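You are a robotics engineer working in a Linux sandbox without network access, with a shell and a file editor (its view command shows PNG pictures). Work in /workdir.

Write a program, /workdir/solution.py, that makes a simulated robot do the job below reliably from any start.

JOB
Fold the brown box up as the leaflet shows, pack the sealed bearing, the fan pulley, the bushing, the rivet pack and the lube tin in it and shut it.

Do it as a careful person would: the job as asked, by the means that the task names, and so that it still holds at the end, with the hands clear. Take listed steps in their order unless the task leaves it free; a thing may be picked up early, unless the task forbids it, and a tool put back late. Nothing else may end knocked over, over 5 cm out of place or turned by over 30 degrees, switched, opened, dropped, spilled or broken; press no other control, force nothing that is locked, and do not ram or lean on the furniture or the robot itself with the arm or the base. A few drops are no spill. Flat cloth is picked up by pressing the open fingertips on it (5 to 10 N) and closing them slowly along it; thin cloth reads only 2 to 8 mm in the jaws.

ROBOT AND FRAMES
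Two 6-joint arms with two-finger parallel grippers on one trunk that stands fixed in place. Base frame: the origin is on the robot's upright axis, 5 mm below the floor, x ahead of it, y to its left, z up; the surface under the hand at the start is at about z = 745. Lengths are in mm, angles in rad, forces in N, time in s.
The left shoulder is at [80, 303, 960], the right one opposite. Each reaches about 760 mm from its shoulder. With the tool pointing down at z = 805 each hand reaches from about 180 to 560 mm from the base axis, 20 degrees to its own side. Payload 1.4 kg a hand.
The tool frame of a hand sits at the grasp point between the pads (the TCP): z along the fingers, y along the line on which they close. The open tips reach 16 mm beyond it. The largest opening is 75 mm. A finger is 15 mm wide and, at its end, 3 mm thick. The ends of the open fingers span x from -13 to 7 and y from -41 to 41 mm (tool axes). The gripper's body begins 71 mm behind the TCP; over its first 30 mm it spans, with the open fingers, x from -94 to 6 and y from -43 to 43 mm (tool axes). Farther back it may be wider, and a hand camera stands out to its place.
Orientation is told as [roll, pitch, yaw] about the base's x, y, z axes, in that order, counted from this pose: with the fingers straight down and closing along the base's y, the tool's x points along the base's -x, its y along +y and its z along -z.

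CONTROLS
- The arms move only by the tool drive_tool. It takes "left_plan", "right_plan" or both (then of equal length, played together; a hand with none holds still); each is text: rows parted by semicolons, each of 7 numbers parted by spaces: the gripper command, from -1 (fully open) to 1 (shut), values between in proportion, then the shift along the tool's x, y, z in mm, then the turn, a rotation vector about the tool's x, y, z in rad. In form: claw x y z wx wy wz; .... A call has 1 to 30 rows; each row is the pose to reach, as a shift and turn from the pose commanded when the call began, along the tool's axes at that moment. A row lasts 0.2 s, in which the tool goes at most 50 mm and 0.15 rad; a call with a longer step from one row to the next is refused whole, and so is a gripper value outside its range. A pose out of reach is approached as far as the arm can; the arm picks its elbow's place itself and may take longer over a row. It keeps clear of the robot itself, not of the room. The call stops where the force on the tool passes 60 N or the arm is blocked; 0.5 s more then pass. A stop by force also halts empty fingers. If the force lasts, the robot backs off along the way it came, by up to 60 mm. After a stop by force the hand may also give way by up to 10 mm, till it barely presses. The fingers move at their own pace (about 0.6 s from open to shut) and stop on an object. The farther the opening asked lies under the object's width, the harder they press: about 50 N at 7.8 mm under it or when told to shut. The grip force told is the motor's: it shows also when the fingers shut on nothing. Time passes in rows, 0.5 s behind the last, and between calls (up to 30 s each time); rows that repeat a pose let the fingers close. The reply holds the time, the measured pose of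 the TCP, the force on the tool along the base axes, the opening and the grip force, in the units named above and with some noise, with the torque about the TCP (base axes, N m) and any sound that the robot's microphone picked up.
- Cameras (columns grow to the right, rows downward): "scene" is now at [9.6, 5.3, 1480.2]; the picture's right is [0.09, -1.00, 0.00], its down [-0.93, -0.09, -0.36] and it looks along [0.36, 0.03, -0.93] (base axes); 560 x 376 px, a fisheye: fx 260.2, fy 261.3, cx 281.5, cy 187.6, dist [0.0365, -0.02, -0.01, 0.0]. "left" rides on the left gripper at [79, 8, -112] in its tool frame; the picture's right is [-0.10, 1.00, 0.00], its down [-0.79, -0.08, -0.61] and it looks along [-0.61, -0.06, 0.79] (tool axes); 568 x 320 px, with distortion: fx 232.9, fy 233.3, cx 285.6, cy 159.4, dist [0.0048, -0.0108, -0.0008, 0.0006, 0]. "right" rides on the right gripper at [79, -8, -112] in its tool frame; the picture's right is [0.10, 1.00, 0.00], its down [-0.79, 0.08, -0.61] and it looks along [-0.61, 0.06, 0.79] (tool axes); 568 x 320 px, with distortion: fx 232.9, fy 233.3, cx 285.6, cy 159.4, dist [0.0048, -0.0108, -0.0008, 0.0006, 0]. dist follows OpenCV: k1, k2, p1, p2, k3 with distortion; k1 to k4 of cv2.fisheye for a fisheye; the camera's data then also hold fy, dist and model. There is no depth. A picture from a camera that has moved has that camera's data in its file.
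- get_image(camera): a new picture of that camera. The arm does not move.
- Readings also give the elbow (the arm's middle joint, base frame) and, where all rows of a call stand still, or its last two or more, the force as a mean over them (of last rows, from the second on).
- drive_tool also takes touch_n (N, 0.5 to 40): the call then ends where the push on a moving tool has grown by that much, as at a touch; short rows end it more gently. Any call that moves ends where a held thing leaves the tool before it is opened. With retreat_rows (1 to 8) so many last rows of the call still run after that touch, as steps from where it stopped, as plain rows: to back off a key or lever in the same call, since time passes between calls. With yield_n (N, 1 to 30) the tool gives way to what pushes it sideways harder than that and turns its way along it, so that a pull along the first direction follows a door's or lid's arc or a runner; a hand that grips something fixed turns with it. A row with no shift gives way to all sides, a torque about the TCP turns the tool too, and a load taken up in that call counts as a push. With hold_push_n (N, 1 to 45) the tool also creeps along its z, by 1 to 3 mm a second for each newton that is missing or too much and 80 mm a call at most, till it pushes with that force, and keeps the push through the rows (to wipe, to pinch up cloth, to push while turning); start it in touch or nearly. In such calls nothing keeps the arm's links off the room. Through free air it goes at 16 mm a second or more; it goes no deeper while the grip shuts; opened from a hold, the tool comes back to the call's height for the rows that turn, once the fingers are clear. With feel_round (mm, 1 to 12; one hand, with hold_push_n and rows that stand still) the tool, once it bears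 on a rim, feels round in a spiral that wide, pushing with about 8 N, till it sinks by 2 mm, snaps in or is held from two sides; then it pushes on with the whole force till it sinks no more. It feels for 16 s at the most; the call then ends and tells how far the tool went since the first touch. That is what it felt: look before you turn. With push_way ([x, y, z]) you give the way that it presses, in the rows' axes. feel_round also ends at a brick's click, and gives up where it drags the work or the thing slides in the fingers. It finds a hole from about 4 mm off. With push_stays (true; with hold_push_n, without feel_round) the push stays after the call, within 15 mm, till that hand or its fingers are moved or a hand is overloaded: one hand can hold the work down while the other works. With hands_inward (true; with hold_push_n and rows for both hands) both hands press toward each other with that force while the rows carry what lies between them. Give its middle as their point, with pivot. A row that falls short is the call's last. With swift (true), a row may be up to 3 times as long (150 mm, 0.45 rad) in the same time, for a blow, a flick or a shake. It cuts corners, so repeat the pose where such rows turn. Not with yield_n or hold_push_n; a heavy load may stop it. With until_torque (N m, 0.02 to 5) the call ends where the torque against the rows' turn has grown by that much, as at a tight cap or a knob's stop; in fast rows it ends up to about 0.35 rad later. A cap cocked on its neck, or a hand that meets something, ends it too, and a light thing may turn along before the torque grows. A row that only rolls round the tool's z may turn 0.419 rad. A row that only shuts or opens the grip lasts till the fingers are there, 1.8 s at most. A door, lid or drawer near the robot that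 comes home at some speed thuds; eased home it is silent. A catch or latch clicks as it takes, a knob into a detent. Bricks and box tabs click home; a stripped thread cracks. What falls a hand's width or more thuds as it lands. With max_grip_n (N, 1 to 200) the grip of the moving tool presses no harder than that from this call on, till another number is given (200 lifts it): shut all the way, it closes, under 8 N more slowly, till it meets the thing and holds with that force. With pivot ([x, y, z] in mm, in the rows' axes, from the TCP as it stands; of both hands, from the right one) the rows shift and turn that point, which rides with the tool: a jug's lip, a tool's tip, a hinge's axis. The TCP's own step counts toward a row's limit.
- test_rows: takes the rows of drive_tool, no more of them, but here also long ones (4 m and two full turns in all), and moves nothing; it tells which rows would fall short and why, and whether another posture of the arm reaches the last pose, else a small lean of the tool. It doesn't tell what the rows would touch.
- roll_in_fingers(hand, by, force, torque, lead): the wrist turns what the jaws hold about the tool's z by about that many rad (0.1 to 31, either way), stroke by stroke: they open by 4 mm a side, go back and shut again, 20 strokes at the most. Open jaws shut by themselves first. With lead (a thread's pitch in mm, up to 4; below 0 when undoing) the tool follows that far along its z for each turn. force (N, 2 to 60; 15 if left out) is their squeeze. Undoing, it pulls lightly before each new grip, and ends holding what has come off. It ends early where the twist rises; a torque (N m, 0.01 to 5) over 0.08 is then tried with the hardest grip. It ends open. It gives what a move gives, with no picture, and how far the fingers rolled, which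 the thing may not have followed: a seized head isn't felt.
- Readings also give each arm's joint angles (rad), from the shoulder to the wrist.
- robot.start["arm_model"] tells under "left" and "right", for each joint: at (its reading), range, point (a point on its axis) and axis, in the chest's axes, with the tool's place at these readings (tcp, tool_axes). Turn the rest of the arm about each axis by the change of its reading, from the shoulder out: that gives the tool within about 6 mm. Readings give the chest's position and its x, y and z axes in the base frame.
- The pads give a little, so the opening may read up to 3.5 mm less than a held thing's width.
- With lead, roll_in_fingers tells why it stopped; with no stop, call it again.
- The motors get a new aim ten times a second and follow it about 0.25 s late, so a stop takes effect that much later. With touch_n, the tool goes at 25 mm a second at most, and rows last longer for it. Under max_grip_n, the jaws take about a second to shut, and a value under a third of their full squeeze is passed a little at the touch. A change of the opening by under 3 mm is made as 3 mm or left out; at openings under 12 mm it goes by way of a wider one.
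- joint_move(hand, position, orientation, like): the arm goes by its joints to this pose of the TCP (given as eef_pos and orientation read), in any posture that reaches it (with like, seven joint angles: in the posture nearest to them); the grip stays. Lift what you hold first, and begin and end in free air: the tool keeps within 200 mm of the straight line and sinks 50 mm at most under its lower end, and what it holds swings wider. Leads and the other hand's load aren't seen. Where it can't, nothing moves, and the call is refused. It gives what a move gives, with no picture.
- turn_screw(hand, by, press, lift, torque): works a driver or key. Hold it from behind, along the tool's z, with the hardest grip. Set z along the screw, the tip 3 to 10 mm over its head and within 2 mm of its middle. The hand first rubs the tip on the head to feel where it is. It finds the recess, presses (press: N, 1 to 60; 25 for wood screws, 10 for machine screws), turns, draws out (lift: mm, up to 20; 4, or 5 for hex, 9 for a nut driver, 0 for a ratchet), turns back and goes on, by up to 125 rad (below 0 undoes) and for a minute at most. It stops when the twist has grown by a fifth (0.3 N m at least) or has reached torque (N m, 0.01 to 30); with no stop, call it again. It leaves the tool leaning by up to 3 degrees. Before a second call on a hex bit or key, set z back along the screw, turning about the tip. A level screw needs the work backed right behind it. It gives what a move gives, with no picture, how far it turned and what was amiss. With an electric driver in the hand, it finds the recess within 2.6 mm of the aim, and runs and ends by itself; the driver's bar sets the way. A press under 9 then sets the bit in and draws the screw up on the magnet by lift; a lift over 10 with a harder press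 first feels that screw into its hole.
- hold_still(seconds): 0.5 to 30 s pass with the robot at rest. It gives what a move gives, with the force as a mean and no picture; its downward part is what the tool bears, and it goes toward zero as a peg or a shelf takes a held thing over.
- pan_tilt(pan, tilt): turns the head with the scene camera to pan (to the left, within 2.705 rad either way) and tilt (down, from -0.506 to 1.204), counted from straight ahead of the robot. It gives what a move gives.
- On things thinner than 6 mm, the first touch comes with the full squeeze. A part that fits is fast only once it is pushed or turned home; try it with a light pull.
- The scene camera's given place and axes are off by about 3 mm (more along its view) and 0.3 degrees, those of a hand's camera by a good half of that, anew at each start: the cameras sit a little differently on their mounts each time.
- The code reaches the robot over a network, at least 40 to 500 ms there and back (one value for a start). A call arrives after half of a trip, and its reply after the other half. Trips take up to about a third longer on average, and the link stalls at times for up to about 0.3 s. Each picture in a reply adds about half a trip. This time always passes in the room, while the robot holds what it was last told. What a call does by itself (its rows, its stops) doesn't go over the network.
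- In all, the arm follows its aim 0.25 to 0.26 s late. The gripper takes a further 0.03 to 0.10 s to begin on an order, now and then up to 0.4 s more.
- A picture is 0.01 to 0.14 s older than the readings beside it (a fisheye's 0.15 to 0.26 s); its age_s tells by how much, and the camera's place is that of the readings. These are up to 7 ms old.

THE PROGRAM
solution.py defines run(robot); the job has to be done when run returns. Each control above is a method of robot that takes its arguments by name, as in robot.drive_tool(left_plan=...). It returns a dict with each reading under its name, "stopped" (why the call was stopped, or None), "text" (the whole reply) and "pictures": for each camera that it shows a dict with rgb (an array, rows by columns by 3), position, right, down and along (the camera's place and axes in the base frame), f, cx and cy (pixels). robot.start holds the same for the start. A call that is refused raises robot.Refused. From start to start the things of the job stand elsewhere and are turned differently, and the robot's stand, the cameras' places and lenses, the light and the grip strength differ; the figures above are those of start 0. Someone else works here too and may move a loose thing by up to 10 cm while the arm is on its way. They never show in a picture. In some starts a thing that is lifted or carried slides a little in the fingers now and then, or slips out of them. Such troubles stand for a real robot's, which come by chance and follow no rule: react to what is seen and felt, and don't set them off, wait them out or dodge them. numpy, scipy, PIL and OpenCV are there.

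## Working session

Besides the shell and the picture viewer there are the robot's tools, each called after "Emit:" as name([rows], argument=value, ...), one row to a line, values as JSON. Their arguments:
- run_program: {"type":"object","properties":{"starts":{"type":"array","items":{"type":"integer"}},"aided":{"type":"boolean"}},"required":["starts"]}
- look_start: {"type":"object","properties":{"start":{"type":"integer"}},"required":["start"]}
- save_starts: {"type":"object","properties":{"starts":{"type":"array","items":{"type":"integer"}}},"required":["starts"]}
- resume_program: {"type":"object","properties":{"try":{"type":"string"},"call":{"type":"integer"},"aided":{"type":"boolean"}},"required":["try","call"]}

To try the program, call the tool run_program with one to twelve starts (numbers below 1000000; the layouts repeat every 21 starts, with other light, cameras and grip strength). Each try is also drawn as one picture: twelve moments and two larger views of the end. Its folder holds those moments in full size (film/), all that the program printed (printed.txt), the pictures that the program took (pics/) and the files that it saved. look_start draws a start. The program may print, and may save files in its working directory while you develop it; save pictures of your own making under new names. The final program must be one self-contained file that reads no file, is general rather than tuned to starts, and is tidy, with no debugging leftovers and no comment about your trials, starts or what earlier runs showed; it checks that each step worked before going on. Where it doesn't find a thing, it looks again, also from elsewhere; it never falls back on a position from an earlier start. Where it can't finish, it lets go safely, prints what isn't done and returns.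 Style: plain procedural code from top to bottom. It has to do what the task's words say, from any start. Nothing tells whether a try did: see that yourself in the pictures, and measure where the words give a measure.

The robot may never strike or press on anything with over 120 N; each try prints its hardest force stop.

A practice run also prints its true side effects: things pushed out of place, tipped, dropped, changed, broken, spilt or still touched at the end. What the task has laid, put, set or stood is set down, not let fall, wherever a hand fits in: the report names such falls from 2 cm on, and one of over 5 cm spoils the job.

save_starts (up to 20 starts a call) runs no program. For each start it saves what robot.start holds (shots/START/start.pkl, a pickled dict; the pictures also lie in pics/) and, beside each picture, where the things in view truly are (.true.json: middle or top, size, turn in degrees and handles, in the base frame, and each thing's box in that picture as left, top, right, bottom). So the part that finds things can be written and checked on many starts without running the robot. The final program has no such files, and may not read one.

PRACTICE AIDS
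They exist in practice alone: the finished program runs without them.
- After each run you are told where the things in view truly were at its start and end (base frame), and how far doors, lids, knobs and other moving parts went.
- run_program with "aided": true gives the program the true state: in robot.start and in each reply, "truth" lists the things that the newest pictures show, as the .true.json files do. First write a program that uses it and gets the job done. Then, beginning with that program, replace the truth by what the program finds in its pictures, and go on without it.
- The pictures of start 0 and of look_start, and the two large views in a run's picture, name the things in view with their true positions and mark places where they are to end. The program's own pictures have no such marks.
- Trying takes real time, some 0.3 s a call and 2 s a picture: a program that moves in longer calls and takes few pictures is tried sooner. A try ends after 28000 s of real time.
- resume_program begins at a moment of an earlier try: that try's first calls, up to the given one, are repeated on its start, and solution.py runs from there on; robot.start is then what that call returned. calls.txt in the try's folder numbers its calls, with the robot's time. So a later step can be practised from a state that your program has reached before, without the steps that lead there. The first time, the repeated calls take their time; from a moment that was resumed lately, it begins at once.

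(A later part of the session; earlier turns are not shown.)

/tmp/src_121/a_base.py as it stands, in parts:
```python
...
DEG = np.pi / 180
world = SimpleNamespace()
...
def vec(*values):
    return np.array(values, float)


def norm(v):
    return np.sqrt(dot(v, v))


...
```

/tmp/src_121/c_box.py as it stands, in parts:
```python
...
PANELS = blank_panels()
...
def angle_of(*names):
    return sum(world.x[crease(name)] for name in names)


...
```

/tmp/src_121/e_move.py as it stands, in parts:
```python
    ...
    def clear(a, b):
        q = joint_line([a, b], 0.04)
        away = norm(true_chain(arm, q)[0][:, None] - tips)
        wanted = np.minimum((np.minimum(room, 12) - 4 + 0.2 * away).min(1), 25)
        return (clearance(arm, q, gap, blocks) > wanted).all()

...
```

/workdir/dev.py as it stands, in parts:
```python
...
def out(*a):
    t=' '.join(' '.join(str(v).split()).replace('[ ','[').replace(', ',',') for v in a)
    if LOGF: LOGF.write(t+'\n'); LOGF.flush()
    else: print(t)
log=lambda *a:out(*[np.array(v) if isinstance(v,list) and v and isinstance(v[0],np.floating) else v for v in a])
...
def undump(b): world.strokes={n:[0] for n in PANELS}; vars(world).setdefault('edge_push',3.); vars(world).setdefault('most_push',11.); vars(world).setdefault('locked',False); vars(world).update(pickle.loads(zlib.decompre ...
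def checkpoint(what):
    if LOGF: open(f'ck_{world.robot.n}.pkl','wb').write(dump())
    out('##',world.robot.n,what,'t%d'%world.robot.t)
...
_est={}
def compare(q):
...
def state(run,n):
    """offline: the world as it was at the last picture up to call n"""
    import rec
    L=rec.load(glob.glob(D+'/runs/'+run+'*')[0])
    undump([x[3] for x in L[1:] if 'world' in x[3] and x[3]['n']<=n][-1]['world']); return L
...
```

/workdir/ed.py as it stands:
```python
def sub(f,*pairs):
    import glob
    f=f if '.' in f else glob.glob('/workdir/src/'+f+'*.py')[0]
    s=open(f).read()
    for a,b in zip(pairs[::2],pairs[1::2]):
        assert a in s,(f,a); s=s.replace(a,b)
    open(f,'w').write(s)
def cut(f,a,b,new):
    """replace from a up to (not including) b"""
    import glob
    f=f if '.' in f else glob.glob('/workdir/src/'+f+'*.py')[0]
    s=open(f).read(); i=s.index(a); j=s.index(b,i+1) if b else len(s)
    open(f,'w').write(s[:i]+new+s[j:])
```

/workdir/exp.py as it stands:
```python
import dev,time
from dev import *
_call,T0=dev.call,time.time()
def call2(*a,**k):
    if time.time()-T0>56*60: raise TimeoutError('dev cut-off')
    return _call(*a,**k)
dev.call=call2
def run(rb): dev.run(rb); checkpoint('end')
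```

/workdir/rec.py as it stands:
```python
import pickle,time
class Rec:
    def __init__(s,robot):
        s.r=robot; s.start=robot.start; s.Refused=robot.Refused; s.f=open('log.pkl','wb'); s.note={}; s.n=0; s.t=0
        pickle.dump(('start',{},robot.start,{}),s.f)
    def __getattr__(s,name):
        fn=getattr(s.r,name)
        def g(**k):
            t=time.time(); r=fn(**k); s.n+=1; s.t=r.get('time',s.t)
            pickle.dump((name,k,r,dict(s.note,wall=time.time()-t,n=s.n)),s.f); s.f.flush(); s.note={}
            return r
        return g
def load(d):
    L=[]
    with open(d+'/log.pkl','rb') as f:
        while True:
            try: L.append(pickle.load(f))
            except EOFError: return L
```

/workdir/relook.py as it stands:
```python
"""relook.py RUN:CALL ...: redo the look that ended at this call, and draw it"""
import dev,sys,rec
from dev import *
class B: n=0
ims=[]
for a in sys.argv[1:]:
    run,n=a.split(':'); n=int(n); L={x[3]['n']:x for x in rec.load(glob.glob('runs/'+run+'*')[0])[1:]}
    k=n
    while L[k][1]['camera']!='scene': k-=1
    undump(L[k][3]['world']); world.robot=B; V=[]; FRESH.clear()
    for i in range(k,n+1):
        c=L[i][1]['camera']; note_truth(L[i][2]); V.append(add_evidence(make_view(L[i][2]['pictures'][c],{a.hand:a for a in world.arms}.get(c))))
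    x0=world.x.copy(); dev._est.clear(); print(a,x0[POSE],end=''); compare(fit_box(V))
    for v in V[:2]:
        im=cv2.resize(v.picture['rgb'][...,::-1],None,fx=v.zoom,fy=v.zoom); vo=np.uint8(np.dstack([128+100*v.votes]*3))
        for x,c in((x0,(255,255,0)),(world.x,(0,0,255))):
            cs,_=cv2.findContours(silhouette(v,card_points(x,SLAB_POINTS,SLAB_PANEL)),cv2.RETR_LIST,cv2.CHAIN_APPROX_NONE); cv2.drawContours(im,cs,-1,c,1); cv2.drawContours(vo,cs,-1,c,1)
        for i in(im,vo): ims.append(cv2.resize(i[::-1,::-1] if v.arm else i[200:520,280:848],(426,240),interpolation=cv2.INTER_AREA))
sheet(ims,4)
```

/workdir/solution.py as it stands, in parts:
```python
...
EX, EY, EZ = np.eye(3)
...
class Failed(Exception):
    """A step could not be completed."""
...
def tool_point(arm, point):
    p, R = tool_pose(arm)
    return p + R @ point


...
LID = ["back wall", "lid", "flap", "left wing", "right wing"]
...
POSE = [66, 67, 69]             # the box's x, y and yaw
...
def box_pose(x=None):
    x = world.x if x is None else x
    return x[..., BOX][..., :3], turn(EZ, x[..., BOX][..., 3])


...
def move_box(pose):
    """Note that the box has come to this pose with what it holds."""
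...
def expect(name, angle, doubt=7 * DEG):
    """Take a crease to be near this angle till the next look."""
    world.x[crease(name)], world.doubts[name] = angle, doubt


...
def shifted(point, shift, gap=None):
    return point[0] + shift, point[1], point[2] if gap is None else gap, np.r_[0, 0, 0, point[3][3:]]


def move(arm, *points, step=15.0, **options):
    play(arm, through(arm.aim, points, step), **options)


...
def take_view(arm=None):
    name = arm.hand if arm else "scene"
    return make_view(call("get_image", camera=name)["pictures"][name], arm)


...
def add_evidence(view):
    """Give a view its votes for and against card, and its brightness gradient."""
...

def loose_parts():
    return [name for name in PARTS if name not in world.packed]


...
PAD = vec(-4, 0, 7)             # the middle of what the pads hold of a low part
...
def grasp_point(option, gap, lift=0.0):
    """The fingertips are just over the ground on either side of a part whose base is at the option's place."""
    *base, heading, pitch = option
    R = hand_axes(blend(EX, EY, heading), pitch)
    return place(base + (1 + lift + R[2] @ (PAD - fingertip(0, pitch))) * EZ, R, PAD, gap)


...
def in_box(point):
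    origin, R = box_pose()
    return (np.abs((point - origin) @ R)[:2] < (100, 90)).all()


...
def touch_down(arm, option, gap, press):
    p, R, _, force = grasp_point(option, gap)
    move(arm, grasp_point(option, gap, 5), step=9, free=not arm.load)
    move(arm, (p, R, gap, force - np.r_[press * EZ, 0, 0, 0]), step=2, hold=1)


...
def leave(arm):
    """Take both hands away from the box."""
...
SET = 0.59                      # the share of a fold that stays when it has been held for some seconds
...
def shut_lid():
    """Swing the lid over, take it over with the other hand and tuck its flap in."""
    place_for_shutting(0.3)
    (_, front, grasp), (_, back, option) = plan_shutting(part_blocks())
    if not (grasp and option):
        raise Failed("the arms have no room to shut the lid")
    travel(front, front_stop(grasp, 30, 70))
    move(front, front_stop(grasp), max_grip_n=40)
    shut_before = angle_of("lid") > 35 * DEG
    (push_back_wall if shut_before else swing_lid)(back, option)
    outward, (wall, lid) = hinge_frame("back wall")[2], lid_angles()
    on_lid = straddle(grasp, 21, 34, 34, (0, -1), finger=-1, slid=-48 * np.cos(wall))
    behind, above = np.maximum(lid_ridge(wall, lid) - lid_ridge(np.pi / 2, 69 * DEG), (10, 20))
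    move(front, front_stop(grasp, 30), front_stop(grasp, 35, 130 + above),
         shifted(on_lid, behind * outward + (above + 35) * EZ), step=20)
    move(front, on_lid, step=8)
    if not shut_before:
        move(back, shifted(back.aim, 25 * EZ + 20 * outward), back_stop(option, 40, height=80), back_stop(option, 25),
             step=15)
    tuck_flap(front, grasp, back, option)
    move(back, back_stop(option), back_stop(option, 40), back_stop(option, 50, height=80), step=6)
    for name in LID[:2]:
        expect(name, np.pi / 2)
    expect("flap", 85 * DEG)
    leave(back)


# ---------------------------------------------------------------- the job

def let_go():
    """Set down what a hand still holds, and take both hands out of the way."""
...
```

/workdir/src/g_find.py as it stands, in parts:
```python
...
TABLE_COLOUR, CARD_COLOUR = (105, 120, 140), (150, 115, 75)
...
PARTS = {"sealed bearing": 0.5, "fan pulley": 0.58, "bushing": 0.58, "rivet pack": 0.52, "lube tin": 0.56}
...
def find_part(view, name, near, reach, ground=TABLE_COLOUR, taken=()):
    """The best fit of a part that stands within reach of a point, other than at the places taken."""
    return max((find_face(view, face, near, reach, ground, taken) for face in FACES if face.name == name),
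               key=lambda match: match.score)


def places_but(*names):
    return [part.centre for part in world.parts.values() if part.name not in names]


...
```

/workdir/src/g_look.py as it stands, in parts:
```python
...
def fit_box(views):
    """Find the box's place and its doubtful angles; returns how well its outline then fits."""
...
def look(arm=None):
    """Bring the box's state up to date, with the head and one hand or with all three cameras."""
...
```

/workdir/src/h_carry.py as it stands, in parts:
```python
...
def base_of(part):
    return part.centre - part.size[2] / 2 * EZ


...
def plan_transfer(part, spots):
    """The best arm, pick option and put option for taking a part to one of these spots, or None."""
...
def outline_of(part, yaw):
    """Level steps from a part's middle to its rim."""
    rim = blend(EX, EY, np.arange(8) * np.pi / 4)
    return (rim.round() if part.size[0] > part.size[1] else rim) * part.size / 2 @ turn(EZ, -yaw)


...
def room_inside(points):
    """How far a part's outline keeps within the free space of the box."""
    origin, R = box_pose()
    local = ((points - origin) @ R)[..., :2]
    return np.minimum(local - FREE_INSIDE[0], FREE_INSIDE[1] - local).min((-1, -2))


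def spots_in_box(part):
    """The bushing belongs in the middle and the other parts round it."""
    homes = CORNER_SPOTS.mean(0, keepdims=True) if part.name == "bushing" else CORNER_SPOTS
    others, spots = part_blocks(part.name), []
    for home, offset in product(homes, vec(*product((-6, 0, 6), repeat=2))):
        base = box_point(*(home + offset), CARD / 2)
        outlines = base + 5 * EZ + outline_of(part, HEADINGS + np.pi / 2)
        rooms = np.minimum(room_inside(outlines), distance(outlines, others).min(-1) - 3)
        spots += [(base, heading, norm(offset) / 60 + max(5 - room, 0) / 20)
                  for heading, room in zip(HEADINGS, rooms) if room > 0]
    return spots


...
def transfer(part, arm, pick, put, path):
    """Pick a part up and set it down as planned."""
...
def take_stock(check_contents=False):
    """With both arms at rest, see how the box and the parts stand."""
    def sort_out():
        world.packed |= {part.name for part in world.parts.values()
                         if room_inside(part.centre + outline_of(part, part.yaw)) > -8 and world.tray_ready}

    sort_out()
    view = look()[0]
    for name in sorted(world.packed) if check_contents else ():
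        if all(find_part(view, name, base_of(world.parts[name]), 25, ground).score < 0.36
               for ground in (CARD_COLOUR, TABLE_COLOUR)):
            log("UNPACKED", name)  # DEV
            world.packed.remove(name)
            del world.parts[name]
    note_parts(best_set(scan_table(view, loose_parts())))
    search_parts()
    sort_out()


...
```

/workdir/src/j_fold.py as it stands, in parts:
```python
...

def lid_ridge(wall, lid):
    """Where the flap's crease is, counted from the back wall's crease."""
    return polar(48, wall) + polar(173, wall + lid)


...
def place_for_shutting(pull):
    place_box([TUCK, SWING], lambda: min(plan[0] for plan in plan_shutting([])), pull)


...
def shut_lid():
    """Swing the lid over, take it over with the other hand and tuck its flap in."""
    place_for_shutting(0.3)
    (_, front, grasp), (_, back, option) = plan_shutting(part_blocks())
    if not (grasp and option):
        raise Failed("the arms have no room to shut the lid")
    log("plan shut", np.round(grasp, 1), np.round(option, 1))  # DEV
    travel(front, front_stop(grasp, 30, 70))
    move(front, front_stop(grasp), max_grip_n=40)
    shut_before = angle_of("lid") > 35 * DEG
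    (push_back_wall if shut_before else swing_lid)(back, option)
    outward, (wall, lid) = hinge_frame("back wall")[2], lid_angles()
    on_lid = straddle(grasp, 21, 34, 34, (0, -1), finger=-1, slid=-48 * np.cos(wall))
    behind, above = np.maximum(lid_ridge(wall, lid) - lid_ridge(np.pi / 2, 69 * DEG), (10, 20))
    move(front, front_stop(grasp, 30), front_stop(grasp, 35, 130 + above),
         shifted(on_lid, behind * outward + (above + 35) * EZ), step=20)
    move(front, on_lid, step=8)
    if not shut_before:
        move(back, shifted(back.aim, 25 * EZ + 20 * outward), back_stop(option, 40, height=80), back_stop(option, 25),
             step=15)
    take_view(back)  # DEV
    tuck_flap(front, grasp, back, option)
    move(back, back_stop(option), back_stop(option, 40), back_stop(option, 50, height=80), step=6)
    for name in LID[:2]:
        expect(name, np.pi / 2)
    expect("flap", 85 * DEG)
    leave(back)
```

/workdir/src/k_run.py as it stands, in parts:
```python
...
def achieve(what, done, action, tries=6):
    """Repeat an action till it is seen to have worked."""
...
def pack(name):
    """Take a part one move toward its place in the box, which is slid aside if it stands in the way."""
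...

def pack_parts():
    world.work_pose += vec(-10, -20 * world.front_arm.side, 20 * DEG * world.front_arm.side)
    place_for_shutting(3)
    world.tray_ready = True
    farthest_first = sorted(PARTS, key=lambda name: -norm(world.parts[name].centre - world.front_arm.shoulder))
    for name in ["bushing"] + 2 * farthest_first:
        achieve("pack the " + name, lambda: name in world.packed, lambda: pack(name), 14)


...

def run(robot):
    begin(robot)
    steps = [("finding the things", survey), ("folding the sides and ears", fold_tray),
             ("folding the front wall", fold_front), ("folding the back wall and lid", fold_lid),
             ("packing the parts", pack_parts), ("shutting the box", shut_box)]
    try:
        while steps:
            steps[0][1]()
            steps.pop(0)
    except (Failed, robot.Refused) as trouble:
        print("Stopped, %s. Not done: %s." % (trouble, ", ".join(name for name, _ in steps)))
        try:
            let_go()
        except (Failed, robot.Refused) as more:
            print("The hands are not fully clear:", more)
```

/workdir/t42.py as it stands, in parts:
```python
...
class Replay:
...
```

```bash
cd /workdir && ./py relook.py 125_start213:165 125_start213:171 && sed -n '1,/^def look(/p' src/g_look.py
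```

```text
125_start213:165 [465.1  -2.3  -0.2]L0 0.60 Ls58(0) @468,-6,-10 err-8,3,3,-2
125_start213:171 [469.3  -6.3  -0.2]L0 0.49 Ls56(0) Rs3 F10(0) @445,3,-15 err-25,11,3,-6
# ---------------------------------------------------------------- looking

CLOSE_VIEW = 480                # the distance up to which a hand camera tells the parts apart


def hand_axes(closing, pitch=0.0, down=-EZ):
    """Tool axes with the jaws along a direction and the body leaning toward the camera's side."""
    z = blend(down, -cross(closing, down), pitch)
    return np.stack([cross(closing, z), closing + 0 * z, z], -1)


def everything_but(arm, *parts):
    return fixed_blocks() + card_blocks() + part_blocks(*parts) + [table_block()] + arm_blocks(other(arm))


def viewpoints(arm, targets, low, high, room, reach=np.inf):
    """Postures in free air near some points, with the share of these that the hand camera sees."""
    random = np.random.default_rng(1)
    count = 1500
    p = random.choice(targets, count) + random.uniform([-90, -90, low], [90, 90, high], (count, 3))
    R = rot(random.uniform(-0.6, 0.6, (count, 3)) * [1, 1, 0]) \
        @ hand_axes(blend(EY, -EX, random.uniform(-2.2, 2.2, count)), np.full(count, 0.25))
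    q = true_joints_for(arm, p, R)
    good = np.nonzero(joint_margin(arm, q) > 0.15)[0]
    good = good[clearance(arm, q[good], 75.0, everything_but(arm)) > room]
    local = ((targets - p[good, None]) @ R[good] - arm.camera[0]) @ arm.camera[1]
    seen = (sample(arm.blind, lens(arm.optics, local), 1) == 0) & (local[..., 2] > 0.5 * norm(local))
    return q[good], (seen & (norm(local) < reach)).mean(1)


def calibrate(arm, count=8):
    """Find an arm's errors from views of the flat blank in postures as unlike as can be."""
    rim = (np.abs(EDGE_POINTS[:, 0]) > 130) | (np.abs(EDGE_POINTS[:, 1] - 80) > 270)
    targets = card_points(world.x, EDGE_POINTS[rim][::4], EDGE_PANEL[rim][::4])
    views, visited = [], []
    while len(views) < count:
        if len(visited) > 2 * count:
            raise Failed("the %s camera does not show the blank" % arm.hand)
        q, seen = viewpoints(arm, targets, 50, 170, 35 if len(views) > 1 else 75)
        if not len(q):
            break
        novelty = np.min([norm((q - before) * [2, 2, 1.5, 1, 1, 0.6]) for before in visited] or [1], 0)
        visited.append(q[np.argmax(novelty * np.minimum(seen, 0.4 if len(views) > 1 else 1))])
        travel_joints(arm, visited[-1], 75.0)
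        view = take_view(arm)
        if fit_view(view):
            views.append(view)
    rest(arm)
    return views


def calibrate_arms():
    before = world.spread.copy()
    scene = take_view()
    fit_view(scene)
    taken = [calibrate(arm) for arm in world.arms]
    world.spread = before
    fit_view(scene)
    for views in filter(None, taken):
        fit_fingertips(views)
        log("cal", [round(fit_view(view), 2) for view in views])  # DEV


# ---------------------------------------------------------------- following the box

def slab_points():
    """Points round both faces of each panel: place, step to the next point, panel number."""
    found = []
    for item, face in product(PANELS.values(), (-1.2, 1.2)):
        for a, b in zip(item.outline, np.roll(item.outline, -1, 0)):
            count = int(norm(b - a) / 16) + 1
            found += [np.r_[a + k / count * (b - a) + face * EZ, (b - a) / count, item.index] for k in range(count)]
    found = np.array(found)
    return found[:, :3], found[:, 3:6], found[:, 6].astype(int)


SLAB_POINTS, SLAB_STEPS, SLAB_PANEL = slab_points()


def add_evidence(view):
    """Give a view its votes for and against card, and its brightness gradient."""
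    held = [block(tool_point(arm, PAD), arm.load.size / 2) for arm in world.arms if arm.load]
    usable = view.hidden + covered(view, part_blocks() + held) == 0
    votes, light = card_votes(view.warmth), cv2.GaussianBlur(np.log(view.colour.sum(-1) + 40), (0, 0), 0.7)
    view.zoom, view.pose = 1 if view.arm else 2, camera_pose(view, world.x)
    view.votes = cv2.resize(np.where(view.over_table, votes, np.minimum(votes, 0)) * usable, None,
                            fx=view.zoom, fy=view.zoom)
    view.gradient = np.dstack(np.gradient(light)[::-1]) * usable[..., None]
    return view


def silhouette(view, points):
    """The pixels of a view's votes that the card covers."""
    local = (points - view.pose[0]) @ view.pose[1]
    ahead = local[:, 2] > 0.1 * norm(local)
    pixels = np.int32(16 * (view.zoom * (lens(view.picture, local[ahead]) + 0.5) - 0.5))
    mask = np.zeros(view.votes.shape, np.uint8)
    for corners in filter(len, np.split(pixels, np.nonzero(np.diff(SLAB_PANEL[ahead]))[0] + 1)):
        cv2.fillConvexPoly(mask, cv2.convexHull(corners), 1, shift=4)
    return mask


def support(views, states, names=()):
    """How well the views bear out each state, by the card's silhouette and by these panels' free edges."""
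    points, scores = card_points(states, SLAB_POINTS, SLAB_PANEL), np.zeros(len(states))
    for view, k in product(views, range(len(states))):
        mask = silhouette(view, points[k])
        scores[k] += cv2.mean(view.votes, mask)[0] * cv2.countNonZero(mask)
    for item in (PANELS[name] for name in names):
        free = (SLAB_PANEL == item.index) & ((SLAB_POINTS + SLAB_STEPS / 2 - item.hinge) @ item.outward > 1)
        ends = card_points(states, (SLAB_POINTS + SLAB_STEPS)[free], SLAB_PANEL[free])
        for view in views:
            a, b = project(view, points[:, free], view.pose), project(view, ends, view.pose)
            slope = dot(sample(view.gradient, np.linspace(a, b, 5)[1:]), unit(b - a)[..., ::-1] * [1, -1])
            strength = np.minimum(np.abs(slope) / 0.08, 1).mean(0) - 0.15 * (slope != 0).mean(0)
            scores += 2 * dot(strength, np.minimum(norm(b - a), 30))
    return scores


def fit_box(views):
    """Find the box's place and its doubtful angles; returns how well its outline then fits."""
    doubts, expected = world.doubts, world.x.copy()
    for name in ("front wall", "inner wall", "back wall"):
        if 5 * DEG < angle_of(name) < 75 * DEG:
            doubts.setdefault(name, 4 * DEG)                # these go on sinking under their load
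    creases, spreads = [crease(name) for name in doubts], vec(*doubts.values())
    steps = np.eye(len(world.x))[POSE + creases] \
        * np.r_[1, 1, 0.4 * DEG, np.full(len(creases), DEG)][:, None]

    def improve(changes):
        states = world.x + np.vstack([0 * world.x, changes])
        surprise = np.log1p(((states - expected)[:, creases] / spreads) ** 2).sum(1)
        best = np.argmax(support(views, states, doubts) - 50 * surprise - 3 * norm((states - expected)[:, BOX]))
        world.x = states[best]
        return best > 0

    def descend(moves, sizes):
        for size in sizes:
            while improve(size * np.vstack([moves, -moves])):
                pass

    loose = any(at_rest(arm) for arm in world.arms)         # else one hand keeps the box in its place
    descend(steps[:3], (12, 4, 1.5) * loose)
    for step, (name, spread) in zip(steps[3:], doubts.items()):
        changes = np.arange(-12 * spread, 12 * spread, 2.5 * DEG)
        changes = changes[np.abs(angle_of(name) + changes - 55 * DEG) < 65 * DEG] / DEG
        outward = hinge_frame(name)[2][:2] @ steps[:2]      # a shift of the box can pass for a change of the angle
        shares = (0, 0.15, 0.3, 0.45, 0.6) if loose and spread > 10 * DEG else [0]
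        improve(np.vstack([np.outer(changes, step + share * outward) for share in shares]))
    descend(np.vstack([steps, np.diff(steps[3:], axis=0)]), (4, 1.5, 0.6))
    found, world.x[POSE] = world.x[POSE], expected[POSE]
    move_box(found)
    world.doubts, agreeing, count = {}, 0, 1
    for view in views:
        mask = silhouette(view, card_points(world.x, SLAB_POINTS, SLAB_PANEL))
        votes = (view.votes * (2.0 * mask - 1))[cv2.morphologyEx(mask, cv2.MORPH_GRADIENT, np.ones((13, 13))) > 0]
        agreeing, count = agreeing + votes.sum(), count + np.abs(votes).sum()
    return agreeing / count


def doubt_all():
    fixed = FRONT + FRONT_EARS + WALLS[:2] if world.locked else []
    world.doubts = {name: 7 * DEG for name in list(PANELS)[1:] if name not in fixed}


def look(arm=None):
```

View /workdir/v/a.png

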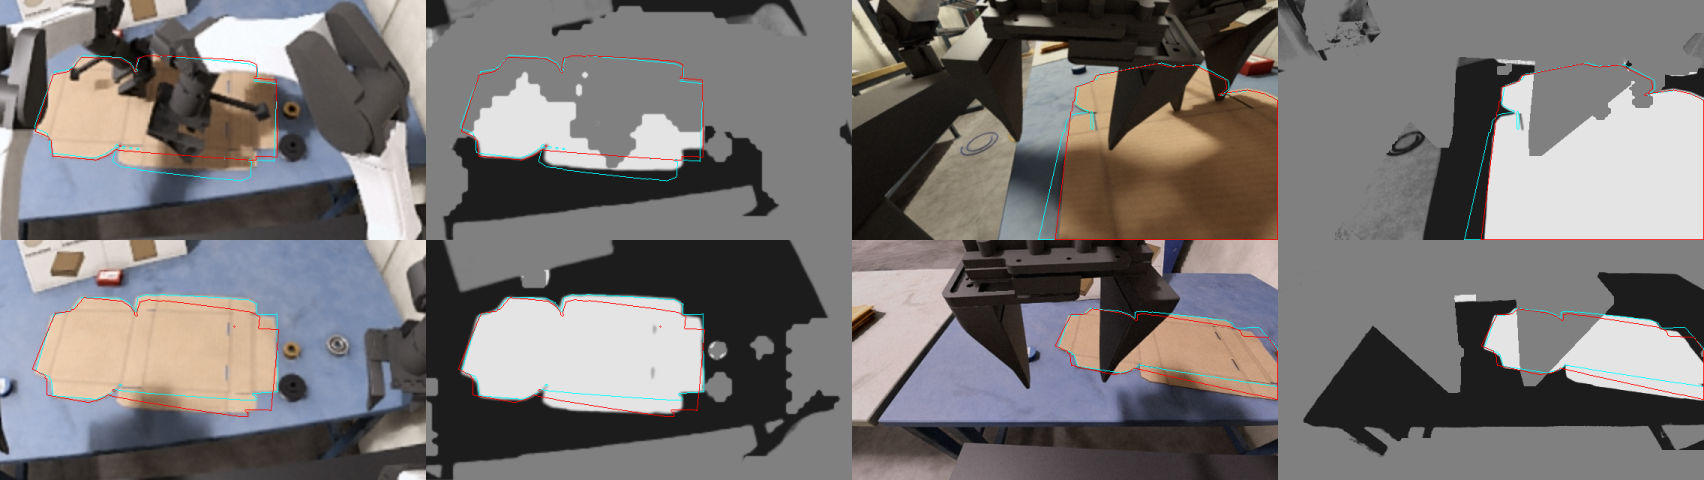

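```bash
cd /workdir && diff /tmp/src_121/j_fold.py src/j_fold.py | cut -c1-170; cat ed.py
```

```text
128c128,129
<     outward, push = hinge_frame(name)[2], world.edge_push
---
>     outward, alone = hinge_frame(name)[2], at_rest(other(arm))
>     push = world.edge_push if alone else min(world.edge_push + 6, 12)
137,138c138,139
<         play(arm, [at(now, gap, PINCH_PRESS + push, order, push) for now, gap, order in zip(rolls, gaps, orders)],
<              hold=2, max_grip_n=EDGE_SQUEEZES[len(world.vain_strokes[name]) % 3])
---
>         play_held(arm, [at(now, gap, PINCH_PRESS + push, order, push) for now, gap, order in zip(rolls, gaps, orders)],
>                   hold=2, max_grip_n=EDGE_SQUEEZES[len(world.vain_strokes[name]) % 3])
144,145c145,146
<         move(arm, *[at(now, span(now), PINCH_PRESS, max(span(now) - 14, least), push / 3)
<                     for now in np.linspace(0, roll, 8)[1:]], step=8, hold=2, max_grip_n=11)
---
>         work(arm, [at(now, span(now), PINCH_PRESS, max(span(now) - 14, least), push / 3)
>                    for now in np.linspace(0, roll, 8)[1:]], 8, hold=2, max_grip_n=11)
149c150
<         world.most_push = max(push - 2, -2)
---
>         world.most_push = max(world.edge_push - 2, -2)
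151,152c152,153
<         push += 3 * (slid < (-9 if reached else -6))
<     world.edge_push = min(push, world.most_push)
---
>         world.edge_push += 3 * (slid < (-9 if reached else -6))
>     world.edge_push = min(world.edge_push, world.most_push)
157c158
<             move(arm, at(roll, gap - less, PINCH_PRESS, gap - less - 2), step=3, hold=2, max_grip_n=25)
---
>             work(arm, [at(roll, gap - less, PINCH_PRESS, gap - less - 2)], 3, hold=2, max_grip_n=25)
165c166
<     move(arm, at(roll - 3 * DEG, 75, 20), at(roll - 11 * DEG, 75, 3), shifted(at(15 * DEG, 75), 6 * EZ), step=5)
---
>     work(arm, [at(roll - 3 * DEG, 75, 20), at(roll - 11 * DEG, 75, 3), shifted(at(15 * DEG, 75), 6 * EZ)], 5)
173a175,195
> def steadying(item):
>     """The task of holding the card as nearly in line with a pinch on this panel as can be, so that it cannot swing."""
>     rows = (-30, 40, 115, 190, 230, 280) + (-165,) * (item.name in WALLS)
>     return holding({(x, y): 1.5 * abs(unit(vec(x, y, 0) - item.hinge) @ item.axis) ** 3
>                     for x, y in product((-90, -55, 0, 55, 90), rows)}, 30)
> 
> 
> def needs_help(name):
>     """An edge that keeps getting away is tried three times with one hand, three times with both, and so on."""
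>     return len(world.vain_strokes[name]) % 6 >= 3
> 
> 
> def prepare_pinch(name, width, roll):
>     task, helping = pinch_task(name, width, roll), steadying(PANELS[name])
>     if needs_help(name):
>         place_box([task, helping], lambda: plan_hands(task, helping, (), [])[0])
>         if plan_hands(task, helping, (), [])[0]:
>             return take_places("fold the " + name, task, helping)
>     return take_places("fold the " + name, task)
> 
> 
177c199
<     arm, option = take_places("fold the " + name, pinch_task(name, width, 31 * DEG))
---
>     arm, option = prepare_pinch(name, width, 31 * DEG)
185c207
<         if reached == angle or pose_distance(pose, world.x[POSE]) > 25 or len(world.vain_strokes[name]) % 4 == 3:
---
>         if reached == angle or pose_distance(pose, world.x[POSE]) > 25 or needs_help(name) or not at_rest(other(arm)):
193c215
<     arm, option = take_places("fold the wall top", pinch_task("wall top", 53, 42 * DEG))
---
>     arm, option = prepare_pinch("wall top", 53, 42 * DEG)
def sub(f,*pairs):
    import glob
    f=f if '.' in f else glob.glob('/workdir/src/'+f+'*.py')[0]
    s=open(f).read()
    for a,b in zip(pairs[::2],pairs[1::2]):
        assert a in s,(f,a); s=s.replace(a,b)
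    open(f,'w').write(s)
def cut(f,a,b,new):
    """replace from a up to (not including) b"""
    import glob
    f=f if '.' in f else glob.glob('/workdir/src/'+f+'*.py')[0]
    s=open(f).read(); i=s.index(a); j=s.index(b,i+1) if b else len(s)
    open(f,'w').write(s[:i]+new+s[j:])
```

```bash
cd /workdir && cp -r src /tmp/src_125 && cp /tmp/src_121/j_fold.py /tmp/src_121/i_work.py src/ && cat > /tmp/e.py <<'E'
import sys; sys.path.insert(0,'/workdir')
from ed import *
sub('g_look','world.doubts = {name: 7 * DEG for name in list(PANELS)[1:] if name not in fixed}','world.doubts = {name: spread for name in list(PANELS)[1:] if name not in fixed}',
 'def doubt_all():','def doubt_all(spread=7 * DEG):',
 '''        doubt_all()
        quality = fit_box(views)
''','''        doubt_all(11 * DEG)
        quality = fit_box(views)
''')
sub('h_carry','''def spots_in_box(part):''','''def room_of(part):
    return room_inside(part.centre + outline_of(part, part.yaw))


def spots_in_box(part):''',
'''        world.packed |= {part.name for part in world.parts.values()
                         if room_inside(part.centre + outline_of(part, part.yaw)) > -8 and world.tray_ready}
''','''        world.packed |= {name for name, part in world.parts.items() if room_of(part) > -8 and world.tray_ready}
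''',
'''        if all(find_part(view, name, base_of(world.parts[name]), 25, ground).score < 0.36
               for ground in (CARD_COLOUR, TABLE_COLOUR)):
''','''        found = max((find_part(view, name, base_of(world.parts[name]), 25, ground, places_but(name))
                     for ground in (CARD_COLOUR, TABLE_COLOUR)), key=lambda match: match.score)
        if found.score > 0.5:
            world.parts[name] = found
        elif found.score < 0.36:
''')
cut('k_run','def pack_parts():','def run(robot):','''def pack_in_turn(names):
    for name in names:
        achieve("pack the " + name, lambda: name in world.packed, lambda: pack(name), 14)


def pack_parts():
    world.work_pose += vec(-10, -20 * world.front_arm.side, 20 * DEG * world.front_arm.side)
    place_for_shutting(3)
    world.tray_ready = True
    farthest_first = sorted(PARTS, key=lambda name: -norm(world.parts[name].centre - world.front_arm.shoulder))
    pack_in_turn(["bushing"] + 2 * farthest_first)


def clear_and_shut():
    """Shut the lid, after moving a part in that lies where the wings or the flap come down."""
    part = min((world.parts[name] for name in world.packed), key=room_of)
    log("rooms", vec(*[room_of(part) for part in world.parts.values()]), part.name)  # DEV
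    plan = room_of(part) < (1 if lid_is_bent() else -4) and plan_transfer(part, spots_in_box(part))
    if plan:
        log("REDO", part.name)  # DEV
        world.packed.remove(part.name)
        transfer(part, *plan)
        take_stock()
    pack_in_turn(PARTS)
    shut_lid()


def shut_box():
    achieve("shut the lid", lambda: angle_of("back wall", "lid") > 176 * DEG, clear_and_shut, 8)


''')
sub('j_fold','shut_before = angle_of("lid") > 35 * DEG','shut_before = lid_is_bent()',
'''def lid_ridge(wall, lid):''','''def lid_is_bent():
    return angle_of("lid") > 35 * DEG


def lid_ridge(wall, lid):''')
E
python3 /tmp/e.py && time ./py relook.py 125_start213:171 125_start213:193 125_start213:176 && cat > t43.py <<'E'
"""redo the whole look() at every POOR look of these runs"""
import dev,sys,rec,re
from dev import *
from t42 import Replay
for d in sorted(sum([glob.glob(f'runs/{a}*') for a in sys.argv[1:]],[])):
    T=open(d+'/log.txt').read(); F=re.findall(r'POOR[^\n]*\n(L(\d+) [^\n]*)',T)[:6]
    if not F: continue
    L={x[3]['n']:x for x in rec.load(d)[1:]}
    for line,n in F:
        n=int(n); k=n
        while L[k][1].get('camera')!='scene': k-=1
        undump(L[k][3]['world']); world.robot=Replay(L,k-1); world.last=L[k-1][2]; dev._est.clear(); FRESH.clear()
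        print(d[5:],'was',line[:110])
        try: look({a.hand:a for a in world.arms}[L[n][1]['camera']] if n==k+1 else None)
        except Failed as e: print(e)
E
time ./py t43.py 125 120 | cut -c1-170
```

```text
125_start213:171 [469.3  -6.3  -0.2]L0 0.49 Ls56(0) Rs3 F10(0) @445,3,-15 err-25,11,3,-6
125_start213:193 [462.8  -4.9  -0.2]L0 0.49 Ls79(0) Rs9 Lfe-12(0) Lbe-3(0) F19(0) B3 Lid-5(0) Rw3 @447,3,-15 err-32,11,3,-7
125_start213:176 [445.3   4.1  -0.3]L0 0.62 Ls50(0) Rs29(0) Lfe10(0) Lbe3(0) Lw3(0) Rw5(0) @463,-5,-11 err-8,3,3,-2
120_start121 was L817 0.70
POOR 0.70
L817 0.70 Ls88 Rs89 Lfe90 Rfe90 Lbe89 Rbe88 F90 T82(86) I98 B38(41) Lid10 Fl61 Lw94(88) Rw97 @446,-102,-24 err-3,1,3,0
125_start213 was L165 0.64 Ls56(0) Rs3(0) F11(0) @469,-6,-10 err-7,3,3,-2
POOR 0.60
L165 0.95 Ls-3(0) Lfe14(0) Lbe5(0) F5(0) T3 B3(0) Lid-3(0) @477,-9,-8 err1,0,3,0
125_start213 was L171 0.59 Ls50(0) Rs29 Lfe10(0) Lbe3(0) F1 Lw3(0) Rw5 @445,4,-15 err-25,12,3,-6
POOR 0.49
L171 0.95 Ls5(0) Rs4 Rbe-3 I-3(0) Fl6(0) Lw3(0) Rw5 @471,-4,-9 err1,4,3,0
125_start213 was L176 0.69 Rs9(0) Lfe7(0) Lbe-1 F26 B3(0) Lid-5(0) Rw1 @463,-5,-11 err-8,3,3,-2
POOR 0.62
L176 0.69 Ls48(0) Rs8(0) Lfe5(0) Lbe3(0) F25 Lid-4(0) Fl3(0) Lw6(0) @463,-5,-11 err-8,3,3,-2
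125_start213 was L187 0.64 Ls79(0) Lfe-12(0) err-15,3,3,-4
POOR 0.63
L187 0.65 Ls79(0) Rs9 Lfe-13(0) Lbe-4(0) F22(0) B3(0) Lid-5(0) Fl3(0) Rw3(0) @463,-5,-11 err-15,3,3,-4
125_start213 was L193 0.57 Ls57(0) Rs36 Lfe9(0) Lbe4(0) Rbe4 F18(0) Fl-5(0) Rw5 @447,3,-15 err-32,11,3,-7
POOR 0.49
L193 0.57 Ls57(0) Rs35 Lfe8(0) Rfe-4 Rbe4 F17(0) B4 Lid-5(0) Fl-3(0) Lw3(0) Rw8 @448,4,-15 err-31,12,3,-7
125_start213 was L196 0.70 Rs3(0) Lfe5(0) F26(0) Fl1 Lw6(0) Rw2 @464,-5,-11 err-15,3,3,-3
POOR 0.62
L196 0.72 Ls52(0) Lfe4(0) Lbe3(0) Rbe6 F31(0) T3(0) B5(0) Lid-5(0) Rw-3 @467,-7,-11 err-12,1,3,-3
125_start214 was L811 0.56 Lbe100(91) Fl67 @453,97,194 err-8,-9,6,2
POOR 0.53
L811 0.55 Ls89 Rs88 Lfe90 Rfe90 Lbe101(91) Rbe89 F90 T82(79) I98 B41 Lid8 Fl4 Lw96 Rw99 @451,96,194 err-10,-10,6,2
125_start214 was L839 0.64 Rbe82(89) @456,100,192 err-4,-7,6,0
POOR 0.63
L839 0.66 Ls89 Rs88 Lfe90 Rfe90 Lbe101(91) Rbe83(89) F90 T82(79) I98 B42 Lid9 Fl66 Lw96 Rw99 @455,100,192 err-5,-7,6,0
125_start214 was L993 0.88 B80(90) Fl15(63) Lw100
POOR 0.66
L993 0.88 Ls89 Rs88 Lfe90 Rfe90 Lbe100(90) Rbe83(90) F90 T82(79) I98 B80(90) Lid65(52) Fl16(63) Lw92(98) Rw99 @452,122,190 err-8,-1,6,-2
real	0m1.937s
user	0m1.696s
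sys	0m0.204s

real	0m55.542s
user	0m54.127s
sys	0m0.437s
```

```bash
cd /workdir && ./py relook.py 125_start214:811 125_start214:832 125_start214:993
```

```text
125_start214:811 [453.4 102.4   3.4]L0 0.53 Ls89 Rs88 Lfe90 Rfe90 Lbe93 Rbe87 F90 T82(79) I98 B39 Lid8 Fl63 Lw97 Rw99 @453,97,194 err-8,-9,6,2
125_start214:832 [454.9 104.9   3.4]L0 0.83 Ls89 Rs88 Lfe90 Rfe90 Lbe100(91) Rbe88 F90 T82(79) I98 B42 Lid9 Fl67 Lw98 Rw99 @455,105,193 err-6,-1,6,1
125_start214:993 [452.3 122.2   3.3]L0 0.66 Ls89 Rs88 Lfe90 Rfe90 Lbe100(90) Rbe82(90) F90 T82(79) I98 B80(90) Lid67(52) Fl84(63) Lw97 Rw99 @452,122,190 err-8,-1,6,-2
```

View /workdir/v/a.png

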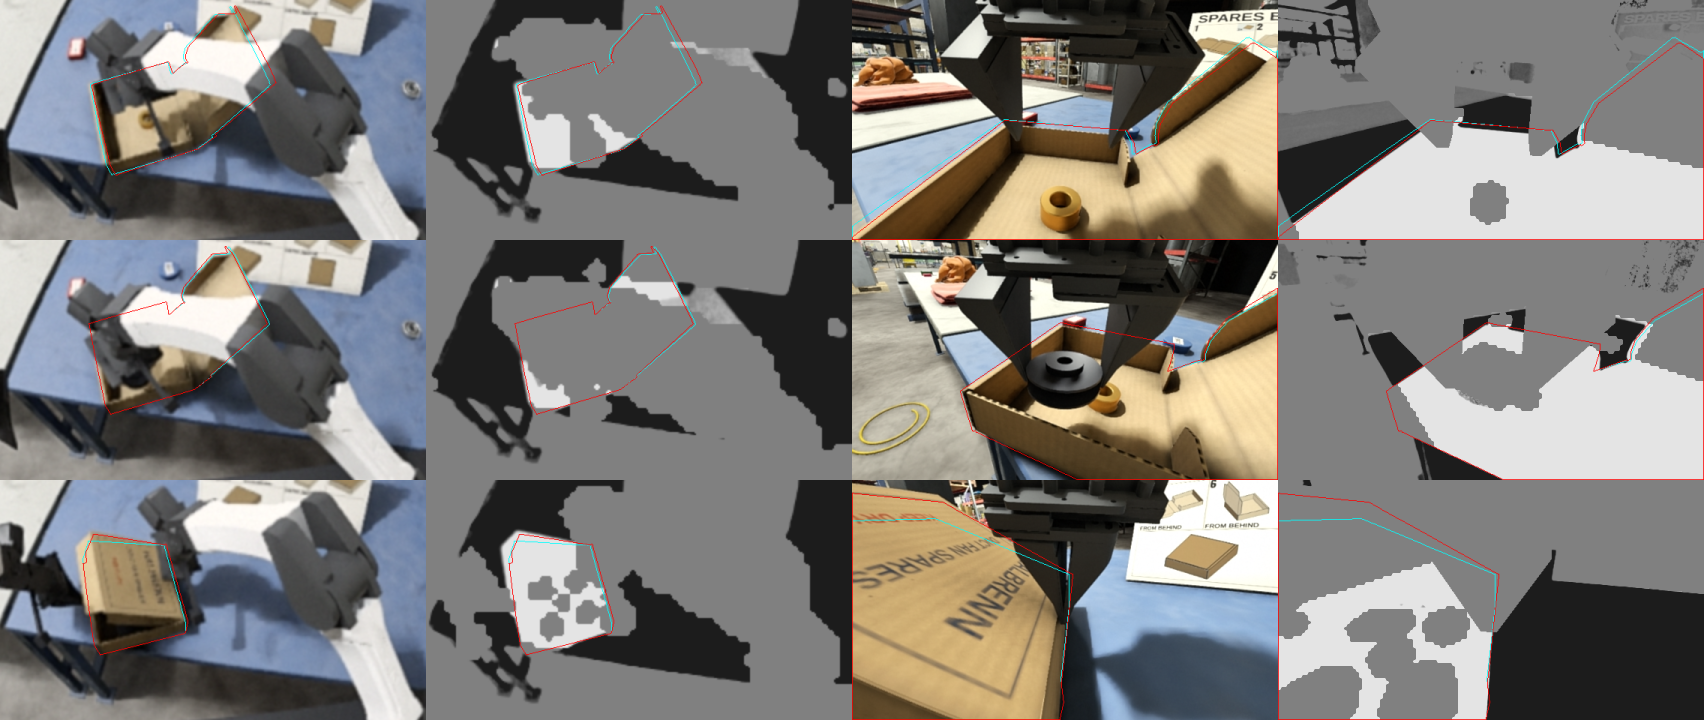

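```bash
cd /workdir && cat > /tmp/e.py <<'E'
import sys; sys.path.insert(0,'/workdir')
from ed import *
cut('g_look','def look(arm=None):','def loose_parts():','''def go_back_to(state):
    move_box(state[POSE])
    world.x = state.copy()


def look(arm=None):
    """Bring the box's state up to date, with the head and one hand or with all three cameras."""
    views = [add_evidence(take_view(camera)) for camera in [None] + ([arm] if arm else world.arms)]
    expected, doubts = world.x.copy(), dict(world.doubts)
    quality = fit_box(views)
    if quality < 0.7:
        log("POOR %.2f" % quality)  # DEV
        first = world.x.copy()
        doubt_all(11 * DEG)
        better = fit_box(views)
        if better < quality + 0.04:
            go_back_to(first)
        quality = max(quality, better)
    if quality < 0.55:                                      # something in a hand's view may pass for card
        log("POOR %.2f, head alone" % quality)  # DEV
        go_back_to(expected)
        world.doubts = doubts
        quality = fit_box(views[:1])
    compare(quality)  # DEV
    if quality < 0.5:
        raise Failed("the box does not look as it should")
    return views


''')
sub('j_fold','''    expect("flap", 85 * DEG)
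    leave(back)
''','''    expect("flap", 85 * DEG)
    leave(back)
    if angle_of("back wall", "lid") < 150 * DEG:            # it has sprung open again
        for name, angle in zip(LID, (88, 88, 107)):
            expect(name, SET * angle * DEG, 4 * DEG)
        look()
''')
E
python3 /tmp/e.py && cat > exp_misplace.py <<'E'
import dev,time
from dev import *
_call,T0=dev.call,time.time()
def call2(*a,**k):
    if time.time()-T0>58*60: raise TimeoutError('dev cut-off')
    return _call(*a,**k)
dev.call=call2
S={}
_sd,_room=dev.set_down,dev.room_of
def set_down(arm,put):
    _sd(arm,put)
    if in_box(vec(*put[:3])) and len(world.packed)==S['k'] and 'done' not in S and arm.read_gap>20:
        S['done']=1; og,R=box_pose(); mid=tool_point(arm,PAD); sg=np.sign((mid-og)@R[:,0])
        edge=(sg*(mid+outline_of(arm.load,arm.load.yaw+put[3])-og)@R[:,0]).max()
        aim=vec(*put); aim[:2]=(mid+sg*(93-edge)*R[:,0])[:2]
        move(arm,shifted(arm.aim,12*EZ),grasp_point(aim,0.0,16),step=8); touch_down(arm,aim,0.0,3)
        out('MISPLACED',arm.load.name,'blind' if S['blind'] else '',room_inside(tool_point(arm,PAD)+outline_of(arm.load,arm.load.yaw+put[3])))
dev.set_down=set_down
def room_of(part):
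    r=_room(part)
    return max(r,-3) if S['blind'] and in_box(part.centre) and not lid_is_bent() else r
dev.room_of=room_of
def run(rb):
    h=int(abs(rb.start['left_eef_pos'][0])*10); S['k']=1+h%4; S['blind']=(h//4)%2
    dev.run(rb); checkpoint('end')
    if angle_of('back wall','lid')>176*DEG and (h//8)%3==0:
        out('PRESS AGAIN'); dev.clear_and_shut()
E
cp exp_misplace.py exp.py; cp stub.py solution.py; cat stub.py; ./py t43.py 125_start214 | cut -c1-170; ./py -c "import exp"
```

```text
import sys,traceback
sys.path.insert(0,'/workdir')
import rec, exp, dev
def run(robot):
    dev.LOGF=open('log.txt','w')
    try: exp.run(rec.Rec(robot))
    except Exception as e:
        t=('EXC',repr(e),[f'{f.name}:{f.lineno}' for f in traceback.extract_tb(e.__traceback__)[1:]]); print(*t); dev.out(*t)
125_start214 was L811 0.56 Lbe100(91) Fl67 @453,97,194 err-8,-9,6,2
POOR 0.53
L811 0.55 Ls89 Rs88 Lfe90 Rfe90 Lbe93 Rbe87 F90 T82(79) I98 B39 Lid8 Fl63 Lw97 Rw99 @453,97,194 err-8,-9,6,2
125_start214 was L839 0.64 Rbe82(89) @456,100,192 err-4,-7,6,0
POOR 0.63
L839 0.66 Ls89 Rs88 Lfe90 Rfe90 Lbe100(91) Rbe88 F90 T82(79) I98 B42 Lid9 Fl67 Lw98 Rw99 @455,100,193 err-5,-7,6,1
125_start214 was L993 0.88 B80(90) Fl15(63) Lw100
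POOR 0.66
L993 0.88 Ls89 Rs88 Lfe90 Rfe90 Lbe100(90) Rbe83(90) F90 T82(79) I98 B80(90) Lid65(52) Fl16(63) Lw92(98) Rw99 @452,122,190 err-8,-1,6,-2
```

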